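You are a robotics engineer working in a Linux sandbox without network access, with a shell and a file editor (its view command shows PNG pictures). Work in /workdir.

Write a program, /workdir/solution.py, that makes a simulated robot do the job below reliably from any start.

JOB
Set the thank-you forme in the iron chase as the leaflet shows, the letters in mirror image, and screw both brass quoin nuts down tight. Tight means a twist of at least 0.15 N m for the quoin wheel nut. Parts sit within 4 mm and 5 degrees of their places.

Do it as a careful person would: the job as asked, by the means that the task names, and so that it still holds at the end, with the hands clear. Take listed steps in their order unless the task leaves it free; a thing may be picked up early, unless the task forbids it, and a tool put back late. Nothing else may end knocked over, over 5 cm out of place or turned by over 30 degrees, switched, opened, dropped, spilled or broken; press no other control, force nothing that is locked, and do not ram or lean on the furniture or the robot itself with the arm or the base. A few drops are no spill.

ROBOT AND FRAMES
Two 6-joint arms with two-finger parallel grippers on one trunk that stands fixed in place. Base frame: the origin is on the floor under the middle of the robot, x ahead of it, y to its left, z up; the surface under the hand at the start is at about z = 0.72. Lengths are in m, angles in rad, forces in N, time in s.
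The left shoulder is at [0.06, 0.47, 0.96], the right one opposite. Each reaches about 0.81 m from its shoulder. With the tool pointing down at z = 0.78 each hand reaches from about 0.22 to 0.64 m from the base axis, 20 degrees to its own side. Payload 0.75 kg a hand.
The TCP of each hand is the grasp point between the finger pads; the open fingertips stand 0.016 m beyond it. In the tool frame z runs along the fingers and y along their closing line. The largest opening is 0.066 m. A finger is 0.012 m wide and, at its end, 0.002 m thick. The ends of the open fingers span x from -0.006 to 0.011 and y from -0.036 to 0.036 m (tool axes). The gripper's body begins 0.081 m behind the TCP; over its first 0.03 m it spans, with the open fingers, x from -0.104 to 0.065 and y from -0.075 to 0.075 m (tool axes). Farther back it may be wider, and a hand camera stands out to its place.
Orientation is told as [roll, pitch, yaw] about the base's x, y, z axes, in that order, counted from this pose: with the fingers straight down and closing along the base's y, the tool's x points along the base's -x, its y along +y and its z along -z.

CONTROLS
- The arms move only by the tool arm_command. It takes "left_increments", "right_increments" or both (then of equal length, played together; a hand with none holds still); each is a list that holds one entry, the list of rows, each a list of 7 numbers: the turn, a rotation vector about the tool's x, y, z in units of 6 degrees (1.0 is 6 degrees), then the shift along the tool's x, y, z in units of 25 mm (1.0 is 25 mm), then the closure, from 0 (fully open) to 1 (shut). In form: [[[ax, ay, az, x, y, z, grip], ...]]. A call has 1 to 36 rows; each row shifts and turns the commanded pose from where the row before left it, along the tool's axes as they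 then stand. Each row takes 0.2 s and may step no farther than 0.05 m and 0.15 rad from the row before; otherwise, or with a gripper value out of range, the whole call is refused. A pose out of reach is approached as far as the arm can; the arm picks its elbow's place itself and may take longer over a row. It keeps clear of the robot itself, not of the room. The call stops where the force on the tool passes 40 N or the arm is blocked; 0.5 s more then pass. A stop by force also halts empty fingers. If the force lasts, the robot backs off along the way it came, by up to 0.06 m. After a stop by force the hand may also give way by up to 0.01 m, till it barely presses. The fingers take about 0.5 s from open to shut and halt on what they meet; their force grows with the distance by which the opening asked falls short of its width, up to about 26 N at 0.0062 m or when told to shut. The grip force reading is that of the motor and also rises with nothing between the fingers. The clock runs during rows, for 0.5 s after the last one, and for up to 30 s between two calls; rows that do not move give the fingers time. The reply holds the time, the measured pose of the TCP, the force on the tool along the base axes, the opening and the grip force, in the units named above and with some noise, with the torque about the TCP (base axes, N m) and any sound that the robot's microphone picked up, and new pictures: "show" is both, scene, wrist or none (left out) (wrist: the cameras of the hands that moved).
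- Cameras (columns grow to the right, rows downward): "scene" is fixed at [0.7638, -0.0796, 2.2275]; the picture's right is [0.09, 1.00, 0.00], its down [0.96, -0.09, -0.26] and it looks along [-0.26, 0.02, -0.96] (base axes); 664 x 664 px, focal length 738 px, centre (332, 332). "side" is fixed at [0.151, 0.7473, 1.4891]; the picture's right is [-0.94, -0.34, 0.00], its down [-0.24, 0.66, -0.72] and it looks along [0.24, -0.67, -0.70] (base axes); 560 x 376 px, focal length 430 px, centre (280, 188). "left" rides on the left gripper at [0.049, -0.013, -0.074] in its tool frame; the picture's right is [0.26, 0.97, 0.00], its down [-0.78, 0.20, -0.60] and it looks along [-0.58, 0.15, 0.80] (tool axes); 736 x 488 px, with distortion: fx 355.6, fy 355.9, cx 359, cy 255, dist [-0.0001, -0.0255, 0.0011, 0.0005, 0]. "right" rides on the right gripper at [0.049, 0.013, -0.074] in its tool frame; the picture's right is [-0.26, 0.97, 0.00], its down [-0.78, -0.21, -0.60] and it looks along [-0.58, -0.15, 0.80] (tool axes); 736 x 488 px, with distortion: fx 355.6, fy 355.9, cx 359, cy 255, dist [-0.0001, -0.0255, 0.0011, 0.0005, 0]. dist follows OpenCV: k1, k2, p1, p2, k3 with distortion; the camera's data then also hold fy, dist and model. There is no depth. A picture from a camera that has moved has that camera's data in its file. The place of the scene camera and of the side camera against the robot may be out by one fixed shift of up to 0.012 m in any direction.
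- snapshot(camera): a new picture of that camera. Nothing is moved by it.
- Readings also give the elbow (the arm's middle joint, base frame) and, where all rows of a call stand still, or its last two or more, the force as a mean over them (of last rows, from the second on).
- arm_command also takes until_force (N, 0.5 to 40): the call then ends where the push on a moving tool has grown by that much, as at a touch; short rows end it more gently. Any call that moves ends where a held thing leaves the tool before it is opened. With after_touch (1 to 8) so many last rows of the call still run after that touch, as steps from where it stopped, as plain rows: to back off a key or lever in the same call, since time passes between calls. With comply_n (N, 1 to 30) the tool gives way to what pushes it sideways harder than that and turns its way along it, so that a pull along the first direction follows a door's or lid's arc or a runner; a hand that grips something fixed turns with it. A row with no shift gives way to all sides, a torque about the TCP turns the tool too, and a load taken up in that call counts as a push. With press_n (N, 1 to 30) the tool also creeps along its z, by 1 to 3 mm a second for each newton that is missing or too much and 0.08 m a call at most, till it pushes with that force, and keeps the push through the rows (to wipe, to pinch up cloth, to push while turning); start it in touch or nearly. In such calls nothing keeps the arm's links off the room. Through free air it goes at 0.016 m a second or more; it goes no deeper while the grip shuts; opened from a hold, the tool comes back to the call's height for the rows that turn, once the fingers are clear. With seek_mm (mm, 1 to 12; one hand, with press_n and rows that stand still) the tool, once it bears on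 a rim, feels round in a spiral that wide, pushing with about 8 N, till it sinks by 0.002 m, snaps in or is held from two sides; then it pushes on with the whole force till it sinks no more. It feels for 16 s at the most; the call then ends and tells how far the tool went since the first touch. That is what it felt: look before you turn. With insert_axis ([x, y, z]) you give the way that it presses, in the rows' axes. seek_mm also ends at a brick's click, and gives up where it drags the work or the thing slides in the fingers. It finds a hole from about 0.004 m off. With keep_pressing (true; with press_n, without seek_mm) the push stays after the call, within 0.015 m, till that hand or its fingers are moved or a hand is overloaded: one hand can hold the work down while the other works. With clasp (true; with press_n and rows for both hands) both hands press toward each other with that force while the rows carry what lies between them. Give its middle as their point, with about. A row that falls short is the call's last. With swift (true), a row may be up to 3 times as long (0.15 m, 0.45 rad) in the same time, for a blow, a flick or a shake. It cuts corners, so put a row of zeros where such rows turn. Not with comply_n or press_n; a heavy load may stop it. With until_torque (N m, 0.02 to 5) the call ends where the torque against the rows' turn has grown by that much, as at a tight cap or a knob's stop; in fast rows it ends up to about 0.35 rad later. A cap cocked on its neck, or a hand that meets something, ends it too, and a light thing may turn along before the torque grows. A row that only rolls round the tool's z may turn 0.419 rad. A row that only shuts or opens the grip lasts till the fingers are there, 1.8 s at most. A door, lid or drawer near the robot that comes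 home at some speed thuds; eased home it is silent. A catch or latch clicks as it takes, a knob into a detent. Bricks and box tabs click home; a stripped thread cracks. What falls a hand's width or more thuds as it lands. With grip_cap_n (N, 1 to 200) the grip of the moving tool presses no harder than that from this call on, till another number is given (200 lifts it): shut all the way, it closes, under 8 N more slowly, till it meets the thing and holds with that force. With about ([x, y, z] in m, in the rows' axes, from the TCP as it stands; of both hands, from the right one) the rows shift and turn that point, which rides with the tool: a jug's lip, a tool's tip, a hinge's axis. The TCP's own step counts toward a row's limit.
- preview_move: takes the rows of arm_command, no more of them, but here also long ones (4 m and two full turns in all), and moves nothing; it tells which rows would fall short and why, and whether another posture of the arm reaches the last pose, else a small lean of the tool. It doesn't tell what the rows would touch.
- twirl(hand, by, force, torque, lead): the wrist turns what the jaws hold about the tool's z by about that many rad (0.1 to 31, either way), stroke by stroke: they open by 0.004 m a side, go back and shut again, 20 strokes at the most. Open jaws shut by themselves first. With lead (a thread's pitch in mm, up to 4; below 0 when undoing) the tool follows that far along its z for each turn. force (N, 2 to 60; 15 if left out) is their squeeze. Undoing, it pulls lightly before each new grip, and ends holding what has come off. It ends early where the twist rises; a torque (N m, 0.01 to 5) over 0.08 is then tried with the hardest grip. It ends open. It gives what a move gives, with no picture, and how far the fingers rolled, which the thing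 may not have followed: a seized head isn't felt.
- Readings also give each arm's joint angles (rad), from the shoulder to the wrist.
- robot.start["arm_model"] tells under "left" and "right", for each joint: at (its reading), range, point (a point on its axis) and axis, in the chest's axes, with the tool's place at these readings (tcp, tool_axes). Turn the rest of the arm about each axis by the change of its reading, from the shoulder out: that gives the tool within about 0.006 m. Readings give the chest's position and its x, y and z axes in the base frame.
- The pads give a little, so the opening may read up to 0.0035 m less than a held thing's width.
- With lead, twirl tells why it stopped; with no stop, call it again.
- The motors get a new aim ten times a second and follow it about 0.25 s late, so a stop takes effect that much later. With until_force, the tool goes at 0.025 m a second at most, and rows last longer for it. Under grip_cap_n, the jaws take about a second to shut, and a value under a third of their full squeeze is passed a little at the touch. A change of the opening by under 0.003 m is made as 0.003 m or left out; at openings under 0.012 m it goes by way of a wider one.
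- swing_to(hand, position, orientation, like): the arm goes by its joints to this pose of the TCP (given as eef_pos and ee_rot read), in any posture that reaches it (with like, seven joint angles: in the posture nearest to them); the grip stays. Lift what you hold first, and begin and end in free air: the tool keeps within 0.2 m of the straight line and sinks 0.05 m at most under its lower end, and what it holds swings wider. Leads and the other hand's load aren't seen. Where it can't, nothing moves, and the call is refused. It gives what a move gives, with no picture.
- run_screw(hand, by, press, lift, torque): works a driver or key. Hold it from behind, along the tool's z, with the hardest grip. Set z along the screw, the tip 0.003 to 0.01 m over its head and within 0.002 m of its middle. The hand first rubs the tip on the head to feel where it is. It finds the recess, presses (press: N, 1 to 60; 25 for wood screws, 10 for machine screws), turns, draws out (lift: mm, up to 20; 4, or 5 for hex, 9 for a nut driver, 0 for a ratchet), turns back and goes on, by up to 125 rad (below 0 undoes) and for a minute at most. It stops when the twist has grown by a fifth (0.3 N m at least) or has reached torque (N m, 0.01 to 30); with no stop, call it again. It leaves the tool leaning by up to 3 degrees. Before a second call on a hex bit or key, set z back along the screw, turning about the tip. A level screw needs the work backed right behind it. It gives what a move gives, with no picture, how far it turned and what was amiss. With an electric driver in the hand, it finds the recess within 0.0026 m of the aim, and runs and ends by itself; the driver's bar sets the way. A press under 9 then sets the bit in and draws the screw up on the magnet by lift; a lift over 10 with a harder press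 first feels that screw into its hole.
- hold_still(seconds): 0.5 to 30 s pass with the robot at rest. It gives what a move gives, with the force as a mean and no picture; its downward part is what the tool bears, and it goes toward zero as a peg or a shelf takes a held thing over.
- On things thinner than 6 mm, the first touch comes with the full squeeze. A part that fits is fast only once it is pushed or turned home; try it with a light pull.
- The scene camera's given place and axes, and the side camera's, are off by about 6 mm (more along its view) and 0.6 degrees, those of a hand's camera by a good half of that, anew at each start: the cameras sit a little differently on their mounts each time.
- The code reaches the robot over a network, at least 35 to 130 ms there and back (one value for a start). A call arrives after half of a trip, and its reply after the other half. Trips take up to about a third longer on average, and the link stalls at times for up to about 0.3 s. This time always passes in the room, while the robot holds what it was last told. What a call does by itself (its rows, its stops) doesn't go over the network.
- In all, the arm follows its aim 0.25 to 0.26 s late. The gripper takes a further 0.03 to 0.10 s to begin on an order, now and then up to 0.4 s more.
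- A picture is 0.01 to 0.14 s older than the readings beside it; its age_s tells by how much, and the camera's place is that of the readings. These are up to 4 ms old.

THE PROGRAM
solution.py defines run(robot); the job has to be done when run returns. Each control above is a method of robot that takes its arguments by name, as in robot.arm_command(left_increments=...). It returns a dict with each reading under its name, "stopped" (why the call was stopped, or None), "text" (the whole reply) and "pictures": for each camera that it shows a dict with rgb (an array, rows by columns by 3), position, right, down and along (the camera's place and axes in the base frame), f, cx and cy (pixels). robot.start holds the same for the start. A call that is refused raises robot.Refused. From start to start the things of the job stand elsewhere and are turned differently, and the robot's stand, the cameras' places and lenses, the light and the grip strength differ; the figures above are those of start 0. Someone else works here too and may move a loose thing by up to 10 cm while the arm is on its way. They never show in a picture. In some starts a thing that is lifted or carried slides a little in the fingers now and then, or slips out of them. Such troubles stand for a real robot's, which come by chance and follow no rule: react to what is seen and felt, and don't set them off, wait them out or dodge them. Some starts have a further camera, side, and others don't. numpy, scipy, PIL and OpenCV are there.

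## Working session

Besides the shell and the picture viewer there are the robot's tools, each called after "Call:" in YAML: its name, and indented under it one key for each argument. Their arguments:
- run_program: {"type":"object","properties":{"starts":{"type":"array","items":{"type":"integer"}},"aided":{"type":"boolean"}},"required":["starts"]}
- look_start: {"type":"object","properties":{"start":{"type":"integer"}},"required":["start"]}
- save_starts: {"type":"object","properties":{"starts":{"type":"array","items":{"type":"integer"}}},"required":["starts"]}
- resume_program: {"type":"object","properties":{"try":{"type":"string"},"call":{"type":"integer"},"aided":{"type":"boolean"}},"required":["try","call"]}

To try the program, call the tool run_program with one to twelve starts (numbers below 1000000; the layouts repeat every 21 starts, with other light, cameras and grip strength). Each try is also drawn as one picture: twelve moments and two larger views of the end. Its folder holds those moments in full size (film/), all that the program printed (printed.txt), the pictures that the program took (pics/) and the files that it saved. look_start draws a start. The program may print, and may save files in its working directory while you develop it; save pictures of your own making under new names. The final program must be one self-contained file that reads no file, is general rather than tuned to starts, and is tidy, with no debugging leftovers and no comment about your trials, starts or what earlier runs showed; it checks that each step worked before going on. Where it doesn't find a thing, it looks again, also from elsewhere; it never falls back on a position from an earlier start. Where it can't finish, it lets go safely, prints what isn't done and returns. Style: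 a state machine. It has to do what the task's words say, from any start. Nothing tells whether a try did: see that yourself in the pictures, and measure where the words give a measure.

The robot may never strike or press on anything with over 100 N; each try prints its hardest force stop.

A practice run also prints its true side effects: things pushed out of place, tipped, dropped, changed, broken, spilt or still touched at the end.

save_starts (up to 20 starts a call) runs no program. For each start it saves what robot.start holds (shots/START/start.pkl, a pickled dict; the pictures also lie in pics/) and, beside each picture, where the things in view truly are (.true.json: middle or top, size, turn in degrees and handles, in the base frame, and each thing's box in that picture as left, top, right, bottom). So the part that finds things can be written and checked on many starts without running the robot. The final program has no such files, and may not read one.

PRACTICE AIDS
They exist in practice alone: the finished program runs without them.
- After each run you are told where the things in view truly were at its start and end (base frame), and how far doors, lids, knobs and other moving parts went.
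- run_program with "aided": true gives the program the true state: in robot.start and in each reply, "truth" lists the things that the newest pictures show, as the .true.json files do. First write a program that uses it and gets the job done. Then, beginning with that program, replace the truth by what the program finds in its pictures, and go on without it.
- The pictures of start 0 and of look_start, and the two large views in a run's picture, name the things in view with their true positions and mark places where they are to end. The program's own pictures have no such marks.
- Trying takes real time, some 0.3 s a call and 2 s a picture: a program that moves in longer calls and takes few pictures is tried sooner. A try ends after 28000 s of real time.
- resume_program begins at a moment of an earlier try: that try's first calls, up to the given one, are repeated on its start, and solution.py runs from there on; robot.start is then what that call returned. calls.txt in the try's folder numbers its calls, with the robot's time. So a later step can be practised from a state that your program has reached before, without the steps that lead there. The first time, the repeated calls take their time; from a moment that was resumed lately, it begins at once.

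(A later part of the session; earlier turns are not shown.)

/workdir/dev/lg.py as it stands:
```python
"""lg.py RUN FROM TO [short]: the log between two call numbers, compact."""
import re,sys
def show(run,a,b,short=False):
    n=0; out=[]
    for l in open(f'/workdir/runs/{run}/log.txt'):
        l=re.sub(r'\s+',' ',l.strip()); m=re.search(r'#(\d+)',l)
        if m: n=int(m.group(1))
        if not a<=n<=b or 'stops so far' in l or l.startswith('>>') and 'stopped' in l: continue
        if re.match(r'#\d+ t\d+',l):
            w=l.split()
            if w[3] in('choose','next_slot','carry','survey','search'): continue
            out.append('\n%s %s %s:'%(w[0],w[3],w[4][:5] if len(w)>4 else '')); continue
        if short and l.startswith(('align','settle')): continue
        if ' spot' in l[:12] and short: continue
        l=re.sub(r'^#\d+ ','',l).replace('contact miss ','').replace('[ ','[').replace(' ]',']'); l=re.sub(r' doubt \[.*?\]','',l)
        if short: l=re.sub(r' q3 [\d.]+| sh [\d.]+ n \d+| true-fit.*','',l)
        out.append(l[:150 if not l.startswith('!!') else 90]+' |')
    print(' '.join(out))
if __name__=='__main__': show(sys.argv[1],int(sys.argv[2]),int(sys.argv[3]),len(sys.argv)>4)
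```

```bash
cd /workdir; cat src/90_job.py
```

```text
# ------------------------------------------------------------------ the job

PARKS = {"left": hand_pose(340, 517, 930, 0.17), "right": hand_pose(340, -517, 930, -0.17)}
# Views of the chase: the spot in it (for the left arm), the camera's distance, the hand's facing and the slant.
CHASE_VIEWS = [((0, 0), 330, 0.0, 0.2), ((0, 0), 270, 1.1, 0.3), ((-40, 40), 190, 2.0, 0.3), ((40, 40), 170, 0.6, 0.1),
               ((-40, -40), 170, -0.5, 0.2), ((0, 0), 270, -1.2, 0.3), ((-40, 40), 200, -2.1, 0.3)]
MOST_SETBACKS = 16
MOST_PUSHES = 10
MOST_SHOVES = 6
MOST_STAGINGS = 4
MOST_TURNS = 40
TIGHT = 0.17
FAINT = 0.25
# Where a nut is tried on its stud: along the camera's line of sight, which is the least sure, and across it.
NUT_TRIES = [(0, 0), (-1.3, 0), (1.3, 0), (0, -1.2), (0, 1.2), (-2.6, 0), (2.6, 0)]


class Job:
    """The state machine. A state is a method that does one step, checks it and returns the next state."""

    def __init__(self, robot):
        self.robot, self.room = robot, Room()
        self.arms = [Arm(robot, side) for side in SHOULDERS]
        self.to_do = forme()
        self.calibration = self.coverage = None
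        self.thing = self.plan = self.stroke = None
        self.expected = []
        self.reviewed = False
        self.refusals = self.pushes = 0

    @property
    def slot(self):
        return self.to_do[0]

    @property
    def goal(self):
        return self.room.chase @ self.slot.pose

    def run(self):
        state = self.prepare
        while state:
            state = self.step(state)
        self.finish()

    def step(self, state):
        """Runs a state. Whatever goes wrong in it counts against the present slot."""
        try:
            return state()
        except Exception as setback:
            print(f"{state.__name__}: {setback}")
            self.slot.setbacks += 1
            return self.recover if self.slot.setbacks < MOST_SETBACKS + 5 else None

    def finish(self):
        """Lays down what is still held, takes the hands clear and tells what is left to do."""
        arm = self.arm
        if arm.load:
            pose = arm.pose @ arm.in_hand
            with suppress(Setback, self.robot.Refused):
                arm.descend(raised(arm.pose, origin(resting(arm.load.kind, pose, self.room.supports(), 1) - pose)[2]))
            with suppress(Setback, self.robot.Refused):
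                self.let_go()
        for arm in self.arms:
            with suppress(Setback, self.robot.Refused):
                self.park(arm)
        if self.to_do:
            print("Not done:", ", ".join(slot.kind.name for slot in self.to_do))

    # Moves and looks that several states share.

    def nearest_arm(self, point):
        return min(self.arms, key=lambda arm: length(point - SHOULDERS[arm.side]))

    def park(self, arm):
        if not arm.parked:
            arm.drift = np.eye(4)
            arm.follow(self.room.route(arm, PARKS[arm.side]))
            arm.parked = True

    def travel(self, arm, pose, opening=None):
        """Takes an arm to a pose, with the other one out of its way."""
        for other in self.arms:
            if other is not arm:
                self.park(other)
        self.arm, arm.parked, arm.drift = arm, False, np.eye(4)
        if opening is not None:
            arm.asked_opening = opening
        arm.follow(self.room.route(arm, pose))
        arm.anchor()

    def view_from_above(self, arm, sights, distance, facing=None, slant=0.0):
        pose = self.room.viewpoint(arm, sights, distance, facing, slant)
        if pose is None:
            return None
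        self.travel(arm, pose, FULL_OPENING)
        return arm.look()

    def lift(self, height=HOVER):
        """Raises the hand, drawing it out from under the stand first."""
        points = moved(self.arm.pose, self.arm.extent())
        out = STAND_FRONT + 6 - points[points[:, 2] < STAND_TOP, 0].min(initial=np.inf)
        if out > 0:
            self.arm.glide(shift(out + 4, 0, 5) @ self.arm.pose)
        self.arm.glide(raised(self.arm.pose, height))

    def align(self, view):
        """Corrects the arm's pose, and the view's, by where the chase shows."""
        found = fit_pose([view], chase_shape, self.room.chase, [1, 1, 0.6, 0.003, 0.003, 0.003], (6, 5, 4),
                         self.room.boxes() + self.room.studs())
        if found.matched > 25 and found.share > 0.5 and length(found.values[:3]) < 2.5:
            correction = self.room.chase @ inverse(found.pose)
            self.arm.drift, view.pose = correction @ self.arm.drift, correction @ view.pose

    def view_of_forme(self, arm, facing=None):
        return self.view_from_above(arm, moved(self.room.chase, FRAME_BAND.points * 0.8), 240, facing)

    def locate(self, view, goal, reach):
        """Updates the present thing's pose from a view, and says whether it shows well enough.

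        A part that shows beyond its goal is either mistaken or lies on top of its neighbours.
        """
        thing = self.thing
        fits = [find_near(view, Thing(thing.kind, pose), reach, self.room.blockers(thing))
                for pose in [thing.pose] + self.expected]
        found = max(fits, key=lambda fitted: fitted.matched * fitted.share)
        sure = (found.share > max(0.55 - 0.1 * self.slot.setbacks, 0.35) and found.matched > 20 and found.doubt[:2].max() < 1.2
                and gaps_to(self.room.chase, Thing(thing.kind, found.pose), goal).min() > -OVERSHOOT)
        if sure:
            thing.pose, self.expected = found.pose, []
        return sure

    def views_in_chase(self):
        """One view of the present thing after another, beginning where the hand is."""
        arm, aside = self.arm, 0.4 * (self.slot.setbacks % 3)
        arm.grip(FULL_OPENING)
        yield arm.look()
        for facing in (0.0, 1.2, -1.2):
            yield self.view_from_above(arm, self.thing.box.surface(50), 200, facing - aside)
            yield self.view_of_forme(arm, facing + aside)

    def locate_in_chase(self):
        for view in filter(None, self.views_in_chase()):
            self.align(view)
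            if self.locate(view, self.goal, 12):
                return
        self.lose()

    def lose(self):
        """Gives up what was known of the present thing, so that it is searched for."""
        self.room.forget(self.thing)
        self.slot.fallen = self.thing
        self.coverage = Coverage(origin(self.thing.pose), [self.room.leaflet])
        self.arm.load, self.expected = None, []
        raise Setback(f"the {self.thing.kind.name} is not where it was")

    def may_stay(self):
        return lies_before(self.room, self.slot, self.thing) and not self.slot.jammed

    def check_hold(self):
        self.thing.pose = self.arm.pose @ self.arm.in_hand
        if not -4.5 < self.arm.opening - self.plan.width < 2:
            self.lose()

    def look_at_load(self):
        """Finds how the thing sits in the fingers; gives the view with the thing blanked out."""
        arm = self.arm
        view = arm.look()
        self.check_hold()
        found = find_in_hand(view, arm)
        if found.share > 0.5 and found.matched > 15:
            swing = length(untwist(inverse(arm.pose @ arm.in_hand) @ found.pose)[3:])
            arm.in_hand = inverse(arm.pose) @ found.pose
            if swing > 0.15:
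                raise Setback("the part has turned in the fingers")
        view.hide(Box(arm.pose @ arm.in_hand, arm.load.kind.size).surface(50), 6)
        return view

    def hand_for(self, pose):
        return pose @ inverse(self.arm.in_hand)

    def put_down(self):
        """Lowers the load onto its target, or until the fingertips are down, and says whether it got there."""
        hand = self.hand_for(raised(self.plan.target, -0.5))
        too_low = origin(self.plan.target)[2] - moved(hand, finger_points(self.arm.opening, (0,)))[:, 2].min()
        return self.arm.descend(raised(hand, max(0, too_low)), 6)

    def let_go(self):
        arm = self.arm
        self.thing.pose = arm.pose @ arm.in_hand
        arm.grip(self.plan.width + RELEASE)
        arm.load = None
        self.lift()

    # The states.

    def prepare(self):
        """Parks the arms, finds the cameras on the hands, and the chase and the leaflet on the table."""
        for arm in self.arms:
            arm.anchor()
            seen = arm.find_mount(self.robot.start["pictures"][arm.side])
            self.park(arm)
            if not seen:
                arm.find_mount(arm.picture())
        scene = View(self.robot.snapshot(camera="scene")["pictures"]["scene"])
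        (chase, chase_score), (leaflet, leaflet_score) = find_chase(scene), find_leaflet(scene)
        if chase_score < 0.3:
            raise Setback("the chase is not in sight")
        self.room.chase, self.room.edge, self.calibration = chase, find_edge(scene), Calibration(chase)
        if leaflet_score > 0.5:
            self.room.leaflet = leaflet_box(leaflet)
        return self.calibrate

    def calibrate(self):
        """Measures the chase and each arm's joint offsets."""
        room, calibration = self.room, self.calibration
        for arm in self.arms:
            if arm.errors.any():
                continue
            mirror = np.sign(SHOULDERS[arm.side][1])
            views = [self.view_from_above(arm, moved(room.chase, FRAME_BAND.points / 2 + (x, mirror * y, 0)),
                                          distance + 15 * self.slot.setbacks, mirror * facing, slant)
                     for (x, y), distance, facing, slant in CHASE_VIEWS]
            if not calibration.add([view for view in views if view]):
                raise Setback("the views of the chase do not agree")
            chase = calibration.chase_at(calibration.values)
            room.leaflet.pose = shift(*origin(chase - room.chase)) @ room.leaflet.pose
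            room.edge += origin(chase - room.chase)[1]
            room.chase = chase
        self.calibration, self.coverage = None, Coverage(origin(room.chase), [room.bed(), room.leaflet])
        return self.survey

    def scan(self):
        coverage = self.coverage
        spots = coverage.next_spots(self.arm.side)
        view = self.view_from_above(self.nearest_arm(spots.mean(0)), spots, coverage.DISTANCES[coverage.round],
                                    coverage.FACINGS[coverage.round])
        if view:
            coverage.tick_off(self.room.spot(view)[0])

    def survey(self):
        """Looks over the whole table once."""
        self.scan()
        return self.choose if self.coverage.roughly_done() else self.survey

    def choose(self):
        """Takes up the next slot: with the part that is in it already, or with one from the table."""
        if not self.to_do or self.slot.setbacks > MOST_SETBACKS:
            return None
        slot, room, self.pushes = self.slot, self.room, 0
        if slot in room.placed:
            self.thing = room.placed[slot]
            return {QUOIN: self.check_quoin, NUT: self.screw}.get(slot.kind, self.nudge)
        if slot.kind is NUT and slot.offered:
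            return self.check_stud
        if slot.fallen and slot.setbacks < MOST_SETBACKS - 5:
            return self.retrieve
        if not self.reviewed and (slot.kind is QUOIN or slot.setbacks > 1):
            return self.review
        candidates = sorted((thing for thing in room.loose if thing.kind is slot.kind),
                            key=lambda thing: -thing.score - room.on_bed(thing))
        wanted = sum(other.kind is slot.kind and other not in room.placed for other in self.to_do)
        if len(candidates) < wanted and self.coverage.goes_on(1 if candidates else 3):
            return self.search
        if not candidates:
            return None
        self.thing = candidates[slot.setbacks // 3 % len(candidates)]
        return self.inspect

    def search(self):
        """Looks at another patch of the table for a part that is missing."""
        self.scan()
        return self.choose

    def retrieve(self):
        """Looks for a lost part where it was last; it may lie on top of other things."""
        slot, room = self.slot, self.room
        thing, slot.fallen = Thing(slot.kind, slot.fallen.pose), None
        room.loose = [other for other in room.loose if other.lies_flat]
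        for facing in (0.0, 1.2, -1.2):
            sights = Box(level(*origin(thing.pose)[:2], BED + WALL, heading(thing.pose)), np.add(slot.kind.size, (60, 60, 0)))
            view = self.view_from_above(self.nearest_arm(origin(thing.pose)), sights.surface(50), 250, facing)
            found = room.retrieve(view, thing) if view else thing
            if found.score > max(thing.score, FAINT if slot.kind.size[0] > 100 else 0.45):
                thing = found
            if thing.score > 0.7:
                break
        if not thing.score:
            return self.choose
        self.thing = thing
        room.loose.append(thing)
        if thing.lies_flat:
            return self.adopt if self.may_stay() else self.inspect
        slot.fallen, self.reviewed = thing, False
        return self.grasp

    def inspect(self):
        """Makes sure from near by what the part is, how it lies and what lies round it."""
        thing = self.thing
        for facing in (None, 1.0):
            view = self.view_from_above(self.nearest_arm(origin(thing.pose)), thing.box.surface(50),
                                        200 + thing.kind.size[0] / 4, facing)
            found = [other for other in self.room.spot(view)[1] if other.kind is thing.kind] if view else []
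            if found:
                self.thing = min(found, key=lambda other: length(origin(other.pose - thing.pose)))
                return self.adopt if self.may_stay() else self.grasp
        self.lose()

    def adopt(self):
        """Leaves a part where it lies on the bed, to be pushed home from there."""
        self.room.forget(self.thing)
        self.room.placed[self.slot], self.reviewed = self.thing, False
        return self.choose

    def shove(self):
        """Pushes a part over the table to where it can be taken."""
        self.push(self.stroke)
        self.thing.pose, self.expected = (self.expected or [self.thing.pose])[0], []
        return self.inspect

    def grasp(self):
        """Takes the part and sees how it sits in the fingers."""
        thing, room = self.thing, self.room
        plan = self.plan = plan_transfer(room, self.arms, self.slot, thing)
        if (plan is None or plan.awkwardness > AWKWARD) and self.pushes < MOST_SHOVES:
            self.stroke = plan_shove(room, self.arms, thing)
            if self.stroke:
                return self.shove
        if plan is None:
            raise Setback("no way to take it")
        arm, thing.pose = plan.arm, plan.pose
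        hand = thing.pose @ plan.skew @ plan.grip
        room.tried.append(hand)
        back = origin(hovering(hand[None])[0] - hand)
        self.travel(arm, shift(*back) @ hand, FULL_OPENING)
        found = find_near(arm.look(), thing, 7, room.blockers(thing))
        least = max(0.45 - 0.03 * self.slot.setbacks, 0.3) if thing.lies_flat else FAINT
        if min(found.share, found.least_share) < least:
            raise Setback("the part does not show under the hand")
        hand = found.pose @ plan.skew @ plan.grip
        above = shift(*back / back[2] * max(thing.kind.size[2] + 5 - tip_of(plan.grip)[2], 0)) @ hand
        arm.asked_opening = plan.opening
        arm.glide(above)
        arm.settle(above, 2.5)
        if not arm.descend(hand):
            raise Setback("the fingers do not get down beside the part")
        arm.settle(hand, 2, 2)
        arm.grip(0)
        arm.load, arm.in_hand = thing, centred(inverse(arm.pose) @ found.pose @ plan.skew, plan.grip)
        self.check_hold()
        found = find_in_hand(arm.look(), arm, standing=True)
        if found.share < least - 0.03 * self.slot.setbacks:
            self.lose()
        arm.in_hand = inverse(arm.pose) @ found.pose
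        room.forget(thing)
        self.refusals, self.slot.fallen = 0, None
        self.lift()
        self.look_at_load()
        return self.carry

    def carry(self):
        """Takes the load to its slot; or to a free spot, if it needs another grip or the slot keeps refusing it."""
        lay_aside = self.refusals >= (4 if self.slot.kind is QUOIN else 2) or self.slot.setbacks > MOST_SETBACKS
        self.plan = plan_delivery(self.room, self.slot, self.plan, lay_aside)
        self.travel(self.arm, raised(self.hand_for(self.plan.target), HOVER - 6))
        self.check_hold()
        if self.plan.staged:
            self.reviewed &= not lay_aside
            return self.stage
        self.refusals += 1
        return {QUOIN: self.seat_quoin, NUT: self.start_nut}.get(self.slot.kind, self.set_down)

    def stage(self):
        """Lays the part on the table, to be taken again with another grip or by the other arm."""
        self.look_at_load()
        if not self.put_down() and self.slot.setbacks <= MOST_SETBACKS:
            self.room.taken.append(Box(self.plan.target, self.thing.kind.size))
            raise Setback("something lies on the spot")
        self.let_go()
        self.thing.pose, self.thing.score = self.plan.target, 1.0
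        self.room.loose.append(self.thing)
        self.slot.stagings += 1
        if self.slot.stagings > MOST_STAGINGS:
            self.room.loose = [thing for thing in self.room.loose if not self.room.on_bed(thing)]
            raise Setback("no grip leads into the slot")
        return self.choose

    def line_up(self, height):
        """Brings the load this far over its set-down, by a fresh look at it and at the chase."""
        self.align(self.look_at_load())
        hand = raised(self.hand_for(self.plan.target), height)
        self.arm.glide(hand)
        self.arm.settle(hand, 1.5)

    def leave_in_chase(self, pose):
        self.let_go()
        self.thing.pose = pose
        self.room.placed[self.slot] = self.thing
        return self.choose

    def set_down(self):
        """Lays the part on the chase's bed, near its slot."""
        self.line_up(25)
        if not self.put_down():
            raise Setback("the part does not get down to the bed")
        self.check_hold()
        self.reviewed = False
        return self.leave_in_chase(level(*origin(self.thing.pose)[:2], BED, heading(self.thing.pose)))

    def nudge(self):
        """Pushes the part towards the far left corner, a stroke at a time, until it sits in its slot."""
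        thing, room = self.thing, self.room
        self.locate_in_chase()
        gaps = gaps_to(room.chase, thing, self.goal)
        for axis in np.argsort(-gaps):
            if gaps[axis] > self.slot.play + 0.15 * max(0, self.pushes - 4) and self.pushes < MOST_PUSHES:
                push = plan_push(room, self.arms, thing, self.goal, heading(room.chase) + axis * np.pi / 2,
                                 min(4 + self.pushes, 9))
                if push:
                    self.push(push)
                    return self.nudge
        if (gaps > self.slot.leeway).any():
            room.loose.append(room.placed.pop(self.slot))
            self.slot.jammed, self.reviewed = True, False
            raise Setback("the part does not go into its slot")
        for slot, other in room.placed.items():
            if other is not thing and other.overlaps(thing):
                other.pose = room.chase @ slot.pose
        return self.next_slot

    def push(self, push):
        arm = push.arm
        self.pushes += 1
        self.travel(arm, raised(push.start, 24), push.opening)
        arm.settle(raised(push.start, 24), 2.5)
        if arm.descend(push.start):
            arm.glide(push.end, 2.5, free=False)
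            self.expected = [push.outcome]
            back = origin(push.start - push.end)
            arm.glide(shift(*back * min(1, 11 / length(back))) @ push.end, free=False)
        else:
            self.room.tried.append(push.start)
        self.lift()

    def review(self):
        """Looks the forme over; every part that is not at home in its slot is taken up again."""
        room, astray = self.room, []
        view = self.view_of_forme(self.nearest_arm(origin(room.chase)))
        if view:
            self.align(view)
            for slot, self.thing in room.placed.items():
                if slot.kind not in (QUOIN, NUT):
                    goal = room.chase @ slot.pose
                    self.expected = [goal]
                    if not self.locate(view, goal, 4) or gaps_to(room.chase, self.thing, goal).max() > slot.play:
                        astray.append(slot)
        self.to_do, self.expected, self.reviewed = astray + self.to_do, [], True
        return self.choose

    def seat_quoin(self):
        """Lowers the quoin over its stud."""
        self.line_up(22)
        if not self.arm.peck(raised(self.hand_for(self.plan.target), 8), 14):
            raise Setback("the quoin does not go over its stud")
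        return self.sink_quoin

    def sink_quoin(self):
        """Lowers the quoin in beside the forme as far as the fingers can follow, and lets it drop home."""
        arm = self.arm
        for yaw in (0, 0, 0.007, -0.007, 0.014, -0.014):
            hand = self.hand_for(self.plan.target @ turn(2, yaw))
            arm.glide(raised(hand, 9), 5, free=False)
            arm.descend(raised(hand, -1))
            self.align(self.look_at_load())
            if moved(arm.pose @ arm.in_hand, QUOIN_ENDS)[:, 2].max() < BED + WALL - 1.5:
                return self.leave_in_chase(self.goal)
        raise Setback("the quoin does not go in beside the forme")

    def check_quoin(self):
        self.locate_in_chase()
        return self.next_slot

    def start_nut(self):
        """Stands the nut on its stud and turns it on, so far that a light pull does not lift it."""
        arm, self.slot.offered = self.arm, True
        for attempt, offset in enumerate(NUT_TRIES):
            if attempt % 3 == 0:
                self.look_at_load()
            sight = (self.plan.target - self.hand_for(self.plan.target) @ arm.mount)[:2, 3]
            nut = shift(*np.array([sight, [-sight[1], sight[0]]]).T @ offset / length(sight), 0) @ self.plan.target
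            arm.glide(self.hand_for(raised(nut, 10)))
            arm.settle(self.hand_for(raised(nut, 10)), 1.5, 2)
            arm.glide(self.hand_for(nut), 4, free=False)
            arm.follow(self.hand_for(nut @ turn(2, -np.linspace(0, NUT_START, 10))), free=False)
            if abs(arm.opening - NUT.size[2]) < 2.5:
                return self.tip_over
            self.check_hold()
            if arm.held_down():
                return self.leave_in_chase(raised(self.goal, 8))
            self.lift(5)
        raise Setback("the nut does not take the thread")

    def tip_over(self):
        """Stands a nut that has flipped in the fingers on the table, and pushes it over."""
        arm = self.arm
        self.plan.width, arm.in_hand = NUT.size[2], arm.in_hand @ shift(0, 0, -8)
        self.lift()
        self.plan = plan_delivery(self.room, self.slot, self.plan, True)
        self.travel(arm, raised(self.hand_for(self.plan.target), HOVER))
        self.check_hold()
        self.put_down()
        arm.grip(2 * self.plan.width)
        arm.glide(raised(arm.pose, TABLE + 18 - tip_of(arm.pose)[2]) @ shift(0, 18, 0), 4, free=False)
        self.let_go()
        self.slot.fallen, self.slot.offered = self.thing, False
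        return self.choose

    def check_stud(self):
        """Sees whether a nut that was lost near the stud is on it after all."""
        sights = Box(self.goal, NUT.size).surface(50)
        view = self.view_from_above(self.nearest_arm(origin(self.goal)), sights, 170)
        self.slot.offered = False
        found = view and find_on_stud(view, self.goal)
        if found and found.share > 0.6 and found.matched > 15:
            self.room.placed[self.slot] = Thing(NUT, found.pose)
        return self.choose

    def nut_height(self):
        """How high the nut stands on its stud, or None if it takes a look from elsewhere to tell."""
        found = find_on_stud(self.arm.look(), self.goal)
        if found.share < 0.6 or found.matched < 15:
            return None
        self.thing.pose = found.pose
        return origin(found.pose - self.goal)[2]

    def screw(self):
        """Gives the nut one more turn, until it is down on the quoin and has held against the twist in two grips."""
        slot, nut, seat = self.slot, self.thing, self.goal
        arm, hands = plan_stroke(self.room, self.arms, nut, seat)
        above = raised(hands, origin(nut.pose - seat)[2] + 9)
        for index in (0, len(hands) // 2, -1):
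            self.travel(arm, above[index], NUT_OPENING)
            height = self.nut_height()
            if height is not None:
                break
        else:
            self.lose()
        tight = slot.firm_readings >= 5 and height < 3
        if tight or slot.turns == MOST_TURNS:
            if not tight:
                print("Not done: a nut does not feel tight")
            self.lift()
            return self.next_slot
        slot.turns += 1
        if index:
            self.travel(arm, above[0])
        hands = raised(hands, max(0, height - 1))
        arm.descend(hands[0])
        arm.settle(hands[0], 2.5)
        if arm.miss(hands[0]) < 4:
            arm.grip(0)
            if abs(arm.opening - NUT.size[1]) < 3.5:
                firm = arm.wring(hands, len(hands) if height > 2.2 else 3, TIGHT)
                slot.firm_readings += firm * (height < 3)
            arm.grip(NUT_OPENING)
            arm.anchor()
        return self.screw

    def next_slot(self):
        """Goes on. A part that has once been at home is not taken out for a small gap: its neighbours will close it."""
        slot = self.to_do.pop(0)
        slot.leeway = np.maximum(slot.leeway, 7)
        self.room.tried = []
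        return self.choose

    def recover(self):
        """Gets the hand clear after a setback and goes on from what it holds."""
        arm = self.arm
        if not arm.load:
            arm.grip(min(arm.opening + RELEASE, FULL_OPENING))
        self.lift(max(0, TABLE + 55 - tip_of(arm.pose)[2]))
        arm.anchor()
        if self.coverage is None:
            if self.slot.setbacks > MOST_SETBACKS:
                return None
            return self.calibrate if self.calibration else self.prepare
        if arm.load:
            self.check_hold()
            return self.carry
        return self.choose


def run(robot):
    Job(robot).run()
```

```bash
cd /workdir/dev; python lg.py 026_start120 157 230 | cut -c1-700
```

```text
#157 nudge narro: align [0.3 -0. 0.1] | near narrow furniture sh 0.91 n 49 moved [0.9 -0. 0. 0. -0. -0.1] | push dir 90 gaps [6.1 10.8] left tilt 21 open 56 stroke 19.8 | settle 1.8 -> 1.8 in 0 | [-1.4 0.6 -1.6] F [-12.2 10.5 4.] tq -0.03 op 55.9 q3 0.71 | [-1.1 -3.9 2.3] F [16.2 -13.9 -5.2] tq 0.04 op 55.9 q3 0.83 | [0.2 0.1 -0.7] F [-13.6 11.2 3.7] tq 0.02 op 55.9 q3 0.76 | 
#165 nudge narro: align [0. 2.2 -0.2] | near narrow furniture sh 0.93 n 54 moved [-0.8 9.5 -0.1 0. 0. -0.2] | near narrow furniture sh 0.93 n 54 moved [-0.8 -1.4 -0.1 0. 0. -0.2] | push dir -0 gaps [6.9 1.2] left tilt 9 open 0 stroke 16.9 | settle 0.9 -> 0.9 in 0 | [-0.6 0.7 -0.4] F [-8.2 8.5 4.9] tq 0.04 op 0.0 q3 1.19 | [-3.3 -1.1 -1.2] F [-11.8 9.7 4.6] tq -0.01 op 0.0 q3 1.10 | [0.4 -0.5 1.2] F [10.7 -10.9 -6.2] tq -0.01 op 0.0 q3 1.15 | 
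#173 nudge narro: align [0.3 -0.1 -0.] | near narrow furniture sh 0.85 n 51 moved [7.6 -3.8 0. 0. -0. 0.] | near narrow furniture sh 0.85 n 51 moved [0.7 -3.8 0. 0. -0. 0.] | push dir 90 gaps [-0.7 5.] left tilt 21 open 56 stroke 16.0 | settle 5.3 -> 1.4 in 1 | [-2.3 0.7 -3.1] F [-13.2 10.2 3.7] tq -0.05 op 56.0 q3 0.67 | [-0.5 -5.2 4.2] F [9.6 -9.2 -5.4] tq 0.04 op 56.0 q3 0.78 | [-1.7 -0. -2.6] F [-13. 10.3 3.4] tq 0.08 op 56.0 q3 0.72 | 
#182 nudge narro: align [-0.3 0.6 -0.] | near narrow furniture sh 0.84 n 49 moved [0. 4.7 0. -0. 0. 0.4] | near narrow furniture sh 0.84 n 49 moved [0. -0.2 0. -0. 0. 0.4] | 
#184 inspect wide: spot wid:0.96 quo:0.94 edge -642 | 
#188 grasp wide: plan awk 7.2 right tilt 38 tip [-60.9 0. 4.6] w 27 gap [21. 12.] 588.1 -22.9 726.0 86.5d | near wide furniture sh 1.00 n 114 moved [1.7 0.3 0.1 -0. -0. -0.] | settle 1.5 -> 1.5 in 0 | [-0.6 -0.5 0.6] F [-4.2 0.6 5.9] tq -0.04 op 38.6 q3 2.21 | settle 1.0 -> 1.0 in 0 | in hand sh 1.00 n 95 [1.1 0.1 0.1 -0. -0.4 0.1] open 25.8 | in hand sh 1.00 n 96 [0. -0.1 0. -0. -0.1 0.1] open 25.8 | delivery gap [16. 12.] 593.1 -22.9 726.0 86.5d | 
#200 set_down wide: in hand sh 1.00 n 96 [-0. -0. 0. 0.1 0.2 -0.1] open 25.8 | align [-0.2 0.1 0.2] | settle 1.0 -> 1.0 in 0 | [-0.2 -0.8 0.1] F [-13.9 -7.4 5.6] tq 0.04 op 25.8 q3 0.74 | 
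#205 nudge wide: align [-0.2 0.7 0.1] | near wide furniture sh 0.93 n 106 moved [0.3 0.2 -0.2 0. -0. -0.] | push dir -0 gaps [20.8 13.6] right tilt 35 open 0 stroke 29.8 | settle 1.8 -> 1.8 in 0 | [0.2 -1.5 -1.4] F [-10.3 -9.7 4.1] tq -0.03 op 0.0 q3 0.99 | [-2.5 2.1 -2.1] F [-15.9 -12.8 3.8] tq 0.00 op 0.0 q3 0.78 | [1.3 -1.3 0.7] F [15.1 13.5 -7.3] tq -0.06 op 0.0 q3 0.86 | 
#213 nudge wide: align [-0.3 0.1 -0.] | near wide furniture sh 1.00 n 74 moved [-0.7 -16.5 -0.2 0. 0. 3.7] | near wide furniture sh 1.00 n 75 moved [-2. 4.2 -0.3 0. 0. 3.7] | push dir 90 gaps [-0.4 14.3] right tilt 27 open 0 stroke 24.3 | settle 2.0 -> 2.0 in 0 | [0.4 1.9 2.] F [-5.9 -4.8 4.3] tq 0.04 op 0.0 q3 0.88 | [-0.5 0.2 -0.5] F [2.1 1.1 2.9] tq -0.02 op 0.0 q3 0.89 | [3.9 -7. -2.4] F [-16.3 -12.1 4.6] tq -0.02 op 0.0 q3 0.75 | [0. 0.3 1.2] F [18.5 11.4 -7.] tq 0.03 op 0.0 q3 0.81 | 
#222 nudge wide: align [-0.1 -0.4 -0.] | near wide furniture sh 0.90 n 43 moved [10.6 0.4 -0.1 0. 0. 0.2] | near wide furniture sh 0.90 n 43 moved [-3.7 0.4 -0.1 0. 0. 0.2] | push dir 90 gaps [0. 3.7] right tilt 27 open 0 stroke 14.7 | settle 2.1 -> 2.1 in 0 | [-0.2 0.8 1.] F [-5.8 -3.4 3.6] tq -0.04 op 0.0 q3 0.83 | [4. -8.3 -1.8] F [-16.2 -11.6 4.5] tq -0.04 op 0.0 q3 0.75 | [0.4 1. 1.9] F [17.4 11. -6.9] tq 0.06 op 0.0 q3 0.81 | 
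#230 nudge wide: align [0.1 -0.2 0.] |
```

```bash
cd /workdir; cat src/80_plans.py src/75_forme.py
```

```text
# ---------------------------------------------------------------- planning

RELEASE = 3.5
APPROACH = 12.0
LOW_FINGERS = (0, 3, 6, 9, 13, 17, 22)
GAPS = np.array([3, 5, 7, 9, 12, 16, 21, 27, 36, 48, 62, 80.0])
PUSH_ROOM = 16.5
OVERSHOOT = 2.5
STAGING_COST = 5.0
BETWEEN_ARMS = (280, 0)
SKEWS = sorted(itertools.product(span(0.3, 0.1), span(0.6, 0.3)), key=lambda skew: 2 * abs(skew[0]) + abs(skew[1]))
AWKWARD = 25.0
TOOL_DOWN_REACH = 595.0
NUT_START = 1.0
NUT_LEAN = 0.25
NUT_OPENING = 35.0


@dataclass
class Grips:
    """Poses of the hand in a part's frame, with the width between the fingers and a cost for each."""
    poses: np.ndarray
    widths: np.ndarray
    costs: np.ndarray

    def __getitem__(self, keep):
        return Grips(self.poses[keep], self.widths[keep], self.costs[keep])

    def clearance(self, parts, extra, boxes):
        """How far the hand, so much wider open, stays from the boxes with each grip on a part at its pose."""
        hands, least = parts @ self.poses, np.zeros(len(self.poses))
        for width in np.unique(self.widths):
            these = self.widths == width
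            least[these] = clearance(moved(hands[these], finger_points(width + extra, LOW_FINGERS)), boxes, 6)
        return np.minimum(least, clearance(moved(hands, BODY_POINTS), boxes + [TABLE_TOP], 14) - 8)


def grips_for(kind):
    long, wide, _ = kind.size
    if kind is NUT:
        offsets, heights, yaws = [0], [1.5], np.arange(12) * np.pi / 6
    elif kind is QUOIN:
        offsets, heights, yaws = [0, -24, 24], [6.5], [0, np.pi]
    elif kind.name in BLOCKS:
        offsets, heights, yaws = [0], [8, 12], np.arange(4) * np.pi / 2
    else:
        offsets, heights, yaws = np.array([-1, -0.8, -0.4, 0, 0.4, 0.8, 1]) * (long / 2 - 8), [3, 5, 7], [0, np.pi]
    offset, height, yaw, lean = grid(offsets, heights, yaws, np.arange(-7, 8) * 0.11)
    ahead = 4 * np.tan(lean)
    lowest = np.maximum(height, (heights[0] if kind is QUOIN else 1.5) + 5 * np.abs(np.sin(lean)))
    poses = hand_pose(offset + ahead * np.cos(yaw), ahead * np.sin(yaw), lowest, yaw, lean)
    costs = ((25 if kind is NUT else 10) * lean ** 2 + (0.3 + 8 * lean ** 2) * (lean < 0) + 4 * (np.abs(lean) > 0.7)
             + (offset / (6 if kind is QUOIN else 38)) ** 2 + 0.3 * (height - heights[0]))
    return Grips(poses, np.where((np.abs(np.sin(yaw)) > 0.9) & (kind is not NUT), long, wide), costs)


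def twins(thing):
    """The poses in which the thing looks as it does."""
    return [thing.pose, thing.pose @ turn(2, np.pi)] if thing.kind.period == np.pi else [thing.pose]


def corners_of(kind, poses, step=500):
    return moved(poses, Box(np.eye(4), kind.size).surface(step))


def stud_in_the_way(slot, poses):
    """Whether a part at these poses in the chase's frame would meet a stud while it is pushed into the slot."""
    low, high = corners_of(slot.kind, poses).min(-2)[..., :2], corners_of(slot.kind, slot.pose).max(0)[:2]
    return np.any([((low < np.add(stud, 5)) & (high > np.subtract(stud, 5))).all(-1) for stud in STUDS], 0)


def gaps_to(chase, thing, goal):
    """How far the thing's corners, at most, are short of their places along the chase's two axes."""
    pose = min(twins(thing), key=lambda twin: abs(wrap(heading(twin) - heading(goal))))
    return ((corners_of(thing.kind, goal) - corners_of(thing.kind, pose)) @ chase[:3, :2]).max(0)


def lies_before(room, slot, thing):
    """Whether a thing lies on the bed so that pushes alone bring it into the slot."""
    goal = room.chase @ slot.pose
    return (slot.kind not in (QUOIN, NUT) and room.on_bed(thing) and gaps_to(room.chase, thing, goal).min() > -OVERSHOOT
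            and abs(wrap(heading(thing.pose) - heading(goal), thing.kind.period)) < 0.2
            and not stud_in_the_way(slot, inverse(room.chase) @ thing.pose))


def set_downs(room, slot, thing):
    """Where a part may be let go on its way into a slot, with a cost for each pose.

    Type and furniture go down a little way off, to leave room for the fingers, and are pushed home afterwards.
    The ends of a bar are the least sure, so they get more room.
    """
    goal = room.chase @ slot.pose
    if slot.kind is QUOIN:
        return raised(goal, np.array([8.5, 9.8, 11.0])), np.array([0, 1.5, 4.0])
    if slot.kind is NUT:
        return goal @ shift(0, 0, 5) @ turn(2, np.arange(18) * np.pi / 9), np.zeros(18)
    x, y, yaw = grid(GAPS, GAPS, span(0.06 if slot.kind.size[0] > 100 else 0, 0.03))
    square = shift(-x, -y, 0) @ slot.pose
    poses = square @ turn(2, yaw)
    points = corners_of(slot.kind, poses, 4)
    ends = corners_of(slot.kind, poses @ np.diag([1.035, 1, 1, 1]), 4)
    spare, end_spare = (clearance(moved(room.chase, outline), room.obstacles(thing), 5) for outline in (points, ends))
    usable = ((points.min(1)[:, :2] + np.array(INSIDE) / 2 > PUSH_ROOM - 100 * np.abs(yaw)[:, None]).all(1)
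              & ~stud_in_the_way(slot, square) & (spare > 1.8))
    costs = 0.08 * (x + y) + 0.0007 * (x ** 2 + y ** 2) + 10 * np.abs(yaw) + 0.3 * (5 - end_spare) ** 2
    return (room.chase @ poses)[usable], costs[usable]


def placing_costs(room, arms, slot, thing, grips, margin=JOINT_MARGIN):
    """The set-downs, and what it costs each arm (first axis) to reach each (second) with each grip (third)."""
    poses, costs = set_downs(room, slot, thing)
    turns = turn(2, -np.linspace(0, NUT_START, 6 if slot.kind is NUT else 1))
    strains = np.max([[arm.strain((poses @ turned)[:, None] @ grips.poses, margin) for arm in arms] for turned in turns], 0)
    if slot.kind is QUOIN:
        strains[:, :, np.abs(tip_of(grips.poses)[:, 0]) > 15] = np.inf
    if slot.kind is NUT:
        strains[:, :, grips.poses[:, 2, 2] > -np.cos(NUT_LEAN)] += 12
    total, others = np.full(strains.shape, np.inf), room.obstacles(thing)
    for index in np.argsort(costs):
        worth = (costs[index] + strains[:, index] < total.min(1)).any(0)
        if worth.any():
            spare = grips[worth].clearance(poses[index], RELEASE, others)
            cost = np.where(spare > 0.2, costs[index] + 0.4 * np.maximum(0, 2.5 - spare) ** 2, np.inf)
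            total[:, index, worth] = cost + strains[:, index, worth]
    return poses, total


def staging_spots(room, thing, period):
    """Free poses on the table between the arms, turned by up to period, with a cost for each."""
    x, y, yaw = grid(np.arange(215, 440, 16), span(280, 20), np.arange(0, max(period, 0.1) - 0.01, np.pi / 8))
    poses = level(x, y, TABLE, yaw)
    spare = clearance(corners_of(thing.kind, poses, 12), room.hazards(thing) + room.taken, 35)
    return poses[spare > 12], ((35 - spare) / 15)[spare > 12] ** 2


@dataclass
class Transfer:
    """One arm's pick of a thing at a pose, and where it is taken: to a set-down, or to a staging spot for another pick.

    A thing that lies awkwardly is taken with the hand askew, and the shutting fingers tip and turn it by the skew.
    """
    arm: Arm
    pose: np.ndarray
    skew: np.ndarray
    grip: np.ndarray
    width: float
    opening: float
    awkwardness: float
    target: np.ndarray
    staged: bool


def skews_of(grips, rock, swivel):
    """For each grip, the part's move when the hand is rocked sideways and swivelled about the vertical."""
    feet = level(*tip_of(grips.poses).T[:2], 0, heading(grips.poses))
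    return feet @ level(0, 0, grips.widths * abs(rock) / 4, swivel) @ turn(0, rock) @ inverse(feet)


def under_stand(hands):
    return clearance(moved(hands, hand_points(FULL_OPENING)), [UNDER_STAND], 10) < 6


def hovering(hands):
    """Where hands wait before they go in: straight above, or back along the fingers if those reach under the stand."""
    backs = np.where(under_stand(hands)[:, None], -1.5 * hands[:, :3, 2], [0, 0, 1])
    return shift(*(HOVER * backs).T) @ hands


def crowding(room, arm, thing, grips, pose, extra):
    """What the things round about add to the cost of each grip, with the fingers so much wider open."""
    hands = pose @ grips.poses
    spare = grips.clearance(pose, extra, room.obstacles(thing) + [room.bed()] * (not room.on_bed(thing)))
    hovers = hovering(hands)
    able = (spare > 0.5) & ~under_stand(hovers) & (arm.slack(hovers) > JOINT_MARGIN)
    return np.where(able, 0.1 * (6 - spare) ** 2 + 3 * under_stand(hands) + room.distrust(hands), np.inf)


def plan_transfer(room, arms, slot, thing):
    """The cheapest transfer, or None if no hand can take the thing as it lies."""
    kind, grips = thing.kind, grips_for(thing.kind)
    poses, placing = placing_costs(room, arms, slot, thing, grips)
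    spots, spot_costs = staging_spots(room, thing, kind.period)
    onward = 60 + length(origin(spots)[:, :2] - BETWEEN_ARMS) / 20
    at_spots = [arm.strain(spots[:, None] @ grips.poses) for arm in arms]
    for strains, costs in zip(at_spots, placing.min(1, initial=np.inf) + grips.costs):
        onward = np.minimum(onward, (strains + costs).min(1))
    staging = [strains + (spot_costs + onward + STAGING_COST)[:, None] for strains in at_spots]
    skewed = [(rock, swivel) for rock, swivel in SKEWS if abs(rock) < kind.size[2] / 110 and abs(swivel) < 55 / kind.size[0]]
    best = np.inf, None
    for (rock, swivel), pose, (index, arm) in itertools.product(skewed, twins(thing), enumerate(arms)):
        skews, room_to_turn = skews_of(grips, rock, swivel), APPROACH + 28 * abs(swivel)
        ways = [(spots, staging[index], True), (poses, placing[index], False)][:1 if rock or swivel else 2]
        picking = grips.costs + arm.strain(pose @ skews @ grips.poses) + 20 * abs(rock) + 10 * abs(swivel)
        picking[(grips.widths > kind.size[1]) & (swivel != 0)] = np.inf
        if min((costs + picking).min(initial=np.inf) for _, costs, _ in ways) >= best[0]:
            continue
        picking += crowding(room, arm, thing, grips, pose @ skews, room_to_turn)
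        if swivel:
            swung = clearance(corners_of(kind, pose @ skews, 10), room.obstacles(thing), 1)
            picking += np.where(swung > -10, 1 - swung, np.inf)
        for targets, costs, staged in ways:
            costs = costs + picking
            order = np.argsort(costs, axis=None)[:600 if staged else 1]
            target, grip = np.unravel_index(order[costs.flat[order] < best[0]], costs.shape)
            if staged and len(grip):
                roomy = grips[grip].clearance(targets[target], APPROACH, room.hazards(thing)) > 2
                target, grip = target[roomy], grip[roomy]
            if len(grip):
                target, grip, width = target[0], grip[0], grips.widths[grip[0]]
                best = costs[target, grip], Transfer(arm, pose, skews[grip], grips.poses[grip], width, width + room_to_turn,
                                                     picking[grip], targets[target], staged)
    return best[1]


def plan_delivery(room, slot, plan, lay_aside):
    """The plan, fitted to the grip that the hand really has. Where that won't do, the load goes to a staging spot."""
    arm, thing = plan.arm, plan.arm.load
    grip = inverse(arm.in_hand)
    if not (plan.staged or lay_aside):
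        held = Grips(grip[None], np.array([plan.width]), np.zeros(1))
        poses, costs = placing_costs(room, [arm], slot, thing, held, JOINT_MARGIN / 3)
        if costs.min(initial=np.inf) < np.inf:
            return replace(plan, target=poses[costs.argmin()])
    spots, costs = staging_spots(room, thing, 2 * np.pi)
    if plan.staged:
        costs += length(origin(spots - plan.target)) + 50 * np.abs(wrap(heading(spots) - heading(plan.target)))
    costs += length(origin(spots)[:, :2] - BETWEEN_ARMS) / 50 + arm.strain(spots @ grip, JOINT_MARGIN / 3)
    costs[clearance(moved(spots @ grip, BODY_POINTS), room.hazards(thing), 10) < 8] = np.inf
    if costs.min(initial=np.inf) == np.inf:
        raise Setback("no room to lay it down")
    return replace(plan, target=spots[costs.argmin()], staged=True)


@dataclass
class Push:
    arm: Arm
    opening: float
    start: np.ndarray
    end: np.ndarray
    outcome: np.ndarray


def plan_push(room, arms, thing, goal, direction, beyond=0.0, off_middle=0.0):
    """A stroke of the fingertips that drives a thing in a direction, towards its goal and so far beyond."""
    way = level(*origin(goal), direction)
    corners, home = (corners_of(thing.kind, inverse(way) @ pose, 50) for pose in (thing.pose, goal))
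    face, middle, top = corners[:, 0].min(), corners[:, 1].mean() + off_middle, min(thing.kind.size[2], 20)
    breadth, best = np.ptp(home[:, 1]) - 2 * abs(off_middle), (np.inf, None)
    for opening in [0] + [opening for opening in (16, 56) if opening < breadth - 22]:
        spin, lean, roll, low, run_up, aside = grid(np.arange(0, 4, 2 if opening else 1) * np.pi / 2, span(0.72, 0.12),
                                                    span(0.6, 0.1), [4, 7.5], [5, 2.5], span(20 * (opening > 30), 20))
        hands = turn(0, roll) @ turn(1, -lean) @ turn(2, spin) @ DOWN @ shift(*-TIP)
        points = moved(hands, finger_points(opening, np.arange(0, 26, 1.5)))
        rise = low - points[..., 2].min(1)
        ahead = np.where(points[..., 2] + rise[:, None] < top, points[..., 0], -99)
        front = ahead.max(1)
        touching = ahead > front[:, None] - 0.6
        sides = [end_of(np.where(touching, points[..., 1], np.nan), axis=1) for end_of in (np.nanmin, np.nanmax)]
        spread = np.minimum(sides[1] - sides[0], breadth)
        overhang = front - points[:, ahead.shape[1] // 2 * np.array([[0], [1]]) + np.arange(10), 0].max((1, 2))
        stop = np.minimum(home[:, 0].min(), face + 14 + 2 * spread)
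        start, arrive = (way @ shift(x - front, middle + aside - (sides[0] + sides[1]) / 2, rise) @ hands
                         for x in (face - run_up, stop))
        end = way @ shift(beyond * (stop == home[:, 0].min()), 0, 0) @ inverse(way) @ arrive
        costs = (5 * (lean ** 2 + roll ** 2) + 6 * (overhang / (top - low)) ** 2 - np.sqrt(spread) / 2 + 0.2 * low
                 - 0.5 * run_up + 0.05 * np.abs(aside) + 0.02 * (home[:, 0].min() - stop) + room.distrust(start))
        costs[spread < opening] = np.inf
        fingers, others = finger_points(opening, LOW_FINGERS), room.hazards(thing)
        for arm in arms:
            strained = costs + (arm.strain(start) + arm.strain(end)) / 2
            usable = strained < best[0]
            if not usable.any():
                continue
            first, last = start[usable], arrive[usable]
            spare = np.minimum.reduce([clearance(moved(first, fingers), others, 5)] + [
                clearance(moved(hand, fingers), others, 3) + 2.5 for hand in ((first + last) / 2, last)] + [
                clearance(moved(hand, BODY_POINTS), others + [TABLE_TOP], 14) - 8 for hand in (first, last)])
            total = np.where(spare > 0.8, strained[usable] + 0.25 * np.maximum(0, 3.5 - spare) ** 2, np.inf)
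            total += 1.5 * arm.parked + 0.1 * wrap(heading(first) - heading(arm.pose)) ** 2
            if total.min() < best[0]:
                pick = total.argmin()
                outcome = shift(*way[:3, 0] * (stop[usable][pick] - corners[:, 0].min())) @ thing.pose
                best = total[pick], Push(arm, opening, first[pick], end[usable][pick], outcome)
    return best[1]


def plan_shove(room, arms, thing):
    """A push over the table, along or across a thing that no hand can take well, to where one can.

    A bar whose far side is out of reach in the middle is first swung in by its nearer end.
    """
    kind, grips, options = thing.kind, grips_for(thing.kind), []
    boxes = room.obstacles(thing) + [room.bed()] * (not room.on_bed(thing))
    for direction, distance in itertools.product(heading(thing.pose) + np.arange(4) * np.pi / 2, range(15, 150, 15)):
        path = shift(*np.outer([np.cos(direction), np.sin(direction), 0], np.linspace(0, distance, 12))) @ thing.pose
        spare = clearance(corners_of(kind, path, 10), boxes, 4)
        if spare.min() > spare[0] - 0.5:
            cost = min((grips.costs + arm.strain(pose @ grips.poses) + crowding(room, arm, thing, grips, pose, APPROACH)).min()
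                       for pose in twins(Thing(kind, path[-1])) for arm in arms)
            options += [(cost + distance / 30, path[-1], direction, 0)] * bool(cost < AWKWARD)
    shoulder = min(moved(inverse(thing.pose), np.array(list(SHOULDERS.values()))), key=length)
    if kind.size[0] > 100 and length(shoulder[:2]) > TOOL_DOWN_REACH:
        end, side = np.sign(shoulder[:2])
        options += [(2 * AWKWARD + offset, thing.pose @ shift(0, 35 * side, 0), heading(thing.pose) + side * np.pi / 2,
                     -end * side * offset) for offset in np.linspace(0, kind.size[0] / 2 - 10, 4)]
    pushes = (plan_push(room, arms, thing, goal, direction, off_middle=offset)
              for _, goal, direction, offset in sorted(options, key=lambda option: option[0]))
    return next(filter(None, pushes), None)


def plan_stroke(room, arms, nut, seat):
    """An arm and its poses along a long clockwise turn about a nut's stud, leaning as little as need be."""
    yaws, options = -np.arange(0, 4 * np.pi, 0.13), []
    fingers, others = finger_points(NUT_OPENING, LOW_FINGERS), room.obstacles(nut)
    for arm, lean in itertools.product(arms, np.arange(0, 0.75, 0.05)):
        hands = seat @ turn(2, yaws) @ hand_pose(4 * np.tan(lean), 0, 2.5 + 5 * np.sin(lean), 0, lean)
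        strains = arm.strain(hands)
        usable = ((strains < 1.2) & (clearance(moved(hands, fingers), others, 3) > 1.5)
                  & (clearance(moved(hands, BODY_POINTS), others + [TABLE_TOP], 10) > 8))
        usable[1:] &= np.abs(np.diff(arm.joints_for(hands), axis=0)).max(1) < 0.3
        runs, count = ndimage.label(usable)
        if count:
            run = np.flatnonzero(runs == np.bincount(runs)[1:].argmax() + 1)
            run = run[max(0, len(run) // 2 - 15):][:30]
            options.append((15 / len(run) + 4 * lean + strains[run].mean() / 2, arm, hands[run]))
    if not options:
        raise Setback("no way to turn the nut")
    return min(options, key=lambda option: option[0])[1:]
# --------------------------------------------------------------- the forme

@dataclass(eq=False)
class Slot:
    """A part's place in the chase's frame, with the forme pushed into the far left corner.

    A part is pushed while a gap is wider than the play. It is taken out again if the gaps stay wider than the leeway,
    which is generous wherever the next part of the row will close them.
    """
    kind: Kind
    pose: np.ndarray
    leeway: tuple = (3.5, 3.5)
    play: float = 1.5
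    setbacks: int = 0
    stagings: int = 0
    jammed: bool = False
    offered: bool = False
    fallen: Thing = None
    turns: int = 0
    firm_readings: int = 0


def forme():
    """The slots in the leaflet's order."""
    far, left = np.array(INSIDE) / 2
    side_x, x = far - NARROW.size[0] / 2, far
    slots = [Slot(NARROW, shift(side_x, left - NARROW.size[1] / 2, 0))]
    rows = [[WIDE], [BLOCKS[name] for name in "KNAHT"], [REGLET], [BLOCKS[name] for name in ("heart", *"UOY", "heart")],
            [WIDE]]
    for row in rows:
        y = left - NARROW.size[1]
        for place, kind in enumerate(row, 1):
            upright = kind.name in BLOCKS
            deep, wide = kind.size[:2] if upright else kind.size[1::-1]
            slots.append(Slot(kind, level(x - deep / 2, y - wide / 2, 0, 0 if upright else np.pi / 2),
                              (3.5, 15 if place < len(row) else 3.5)))
            y -= wide
        x -= deep
    slots.append(Slot(NARROW, shift(side_x, y - NARROW.size[1] / 2, 0)))
    for slot in (slots[0], slots[-2], slots[-1]):
        slot.play = 0.7
    slots += [Slot(QUOIN, level(*stud, 0, yaw)) for stud, yaw in zip(STUDS, (np.pi / 2, 0))]
    return slots + [Slot(NUT, shift(*stud, WALL)) for stud in STUDS]
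```

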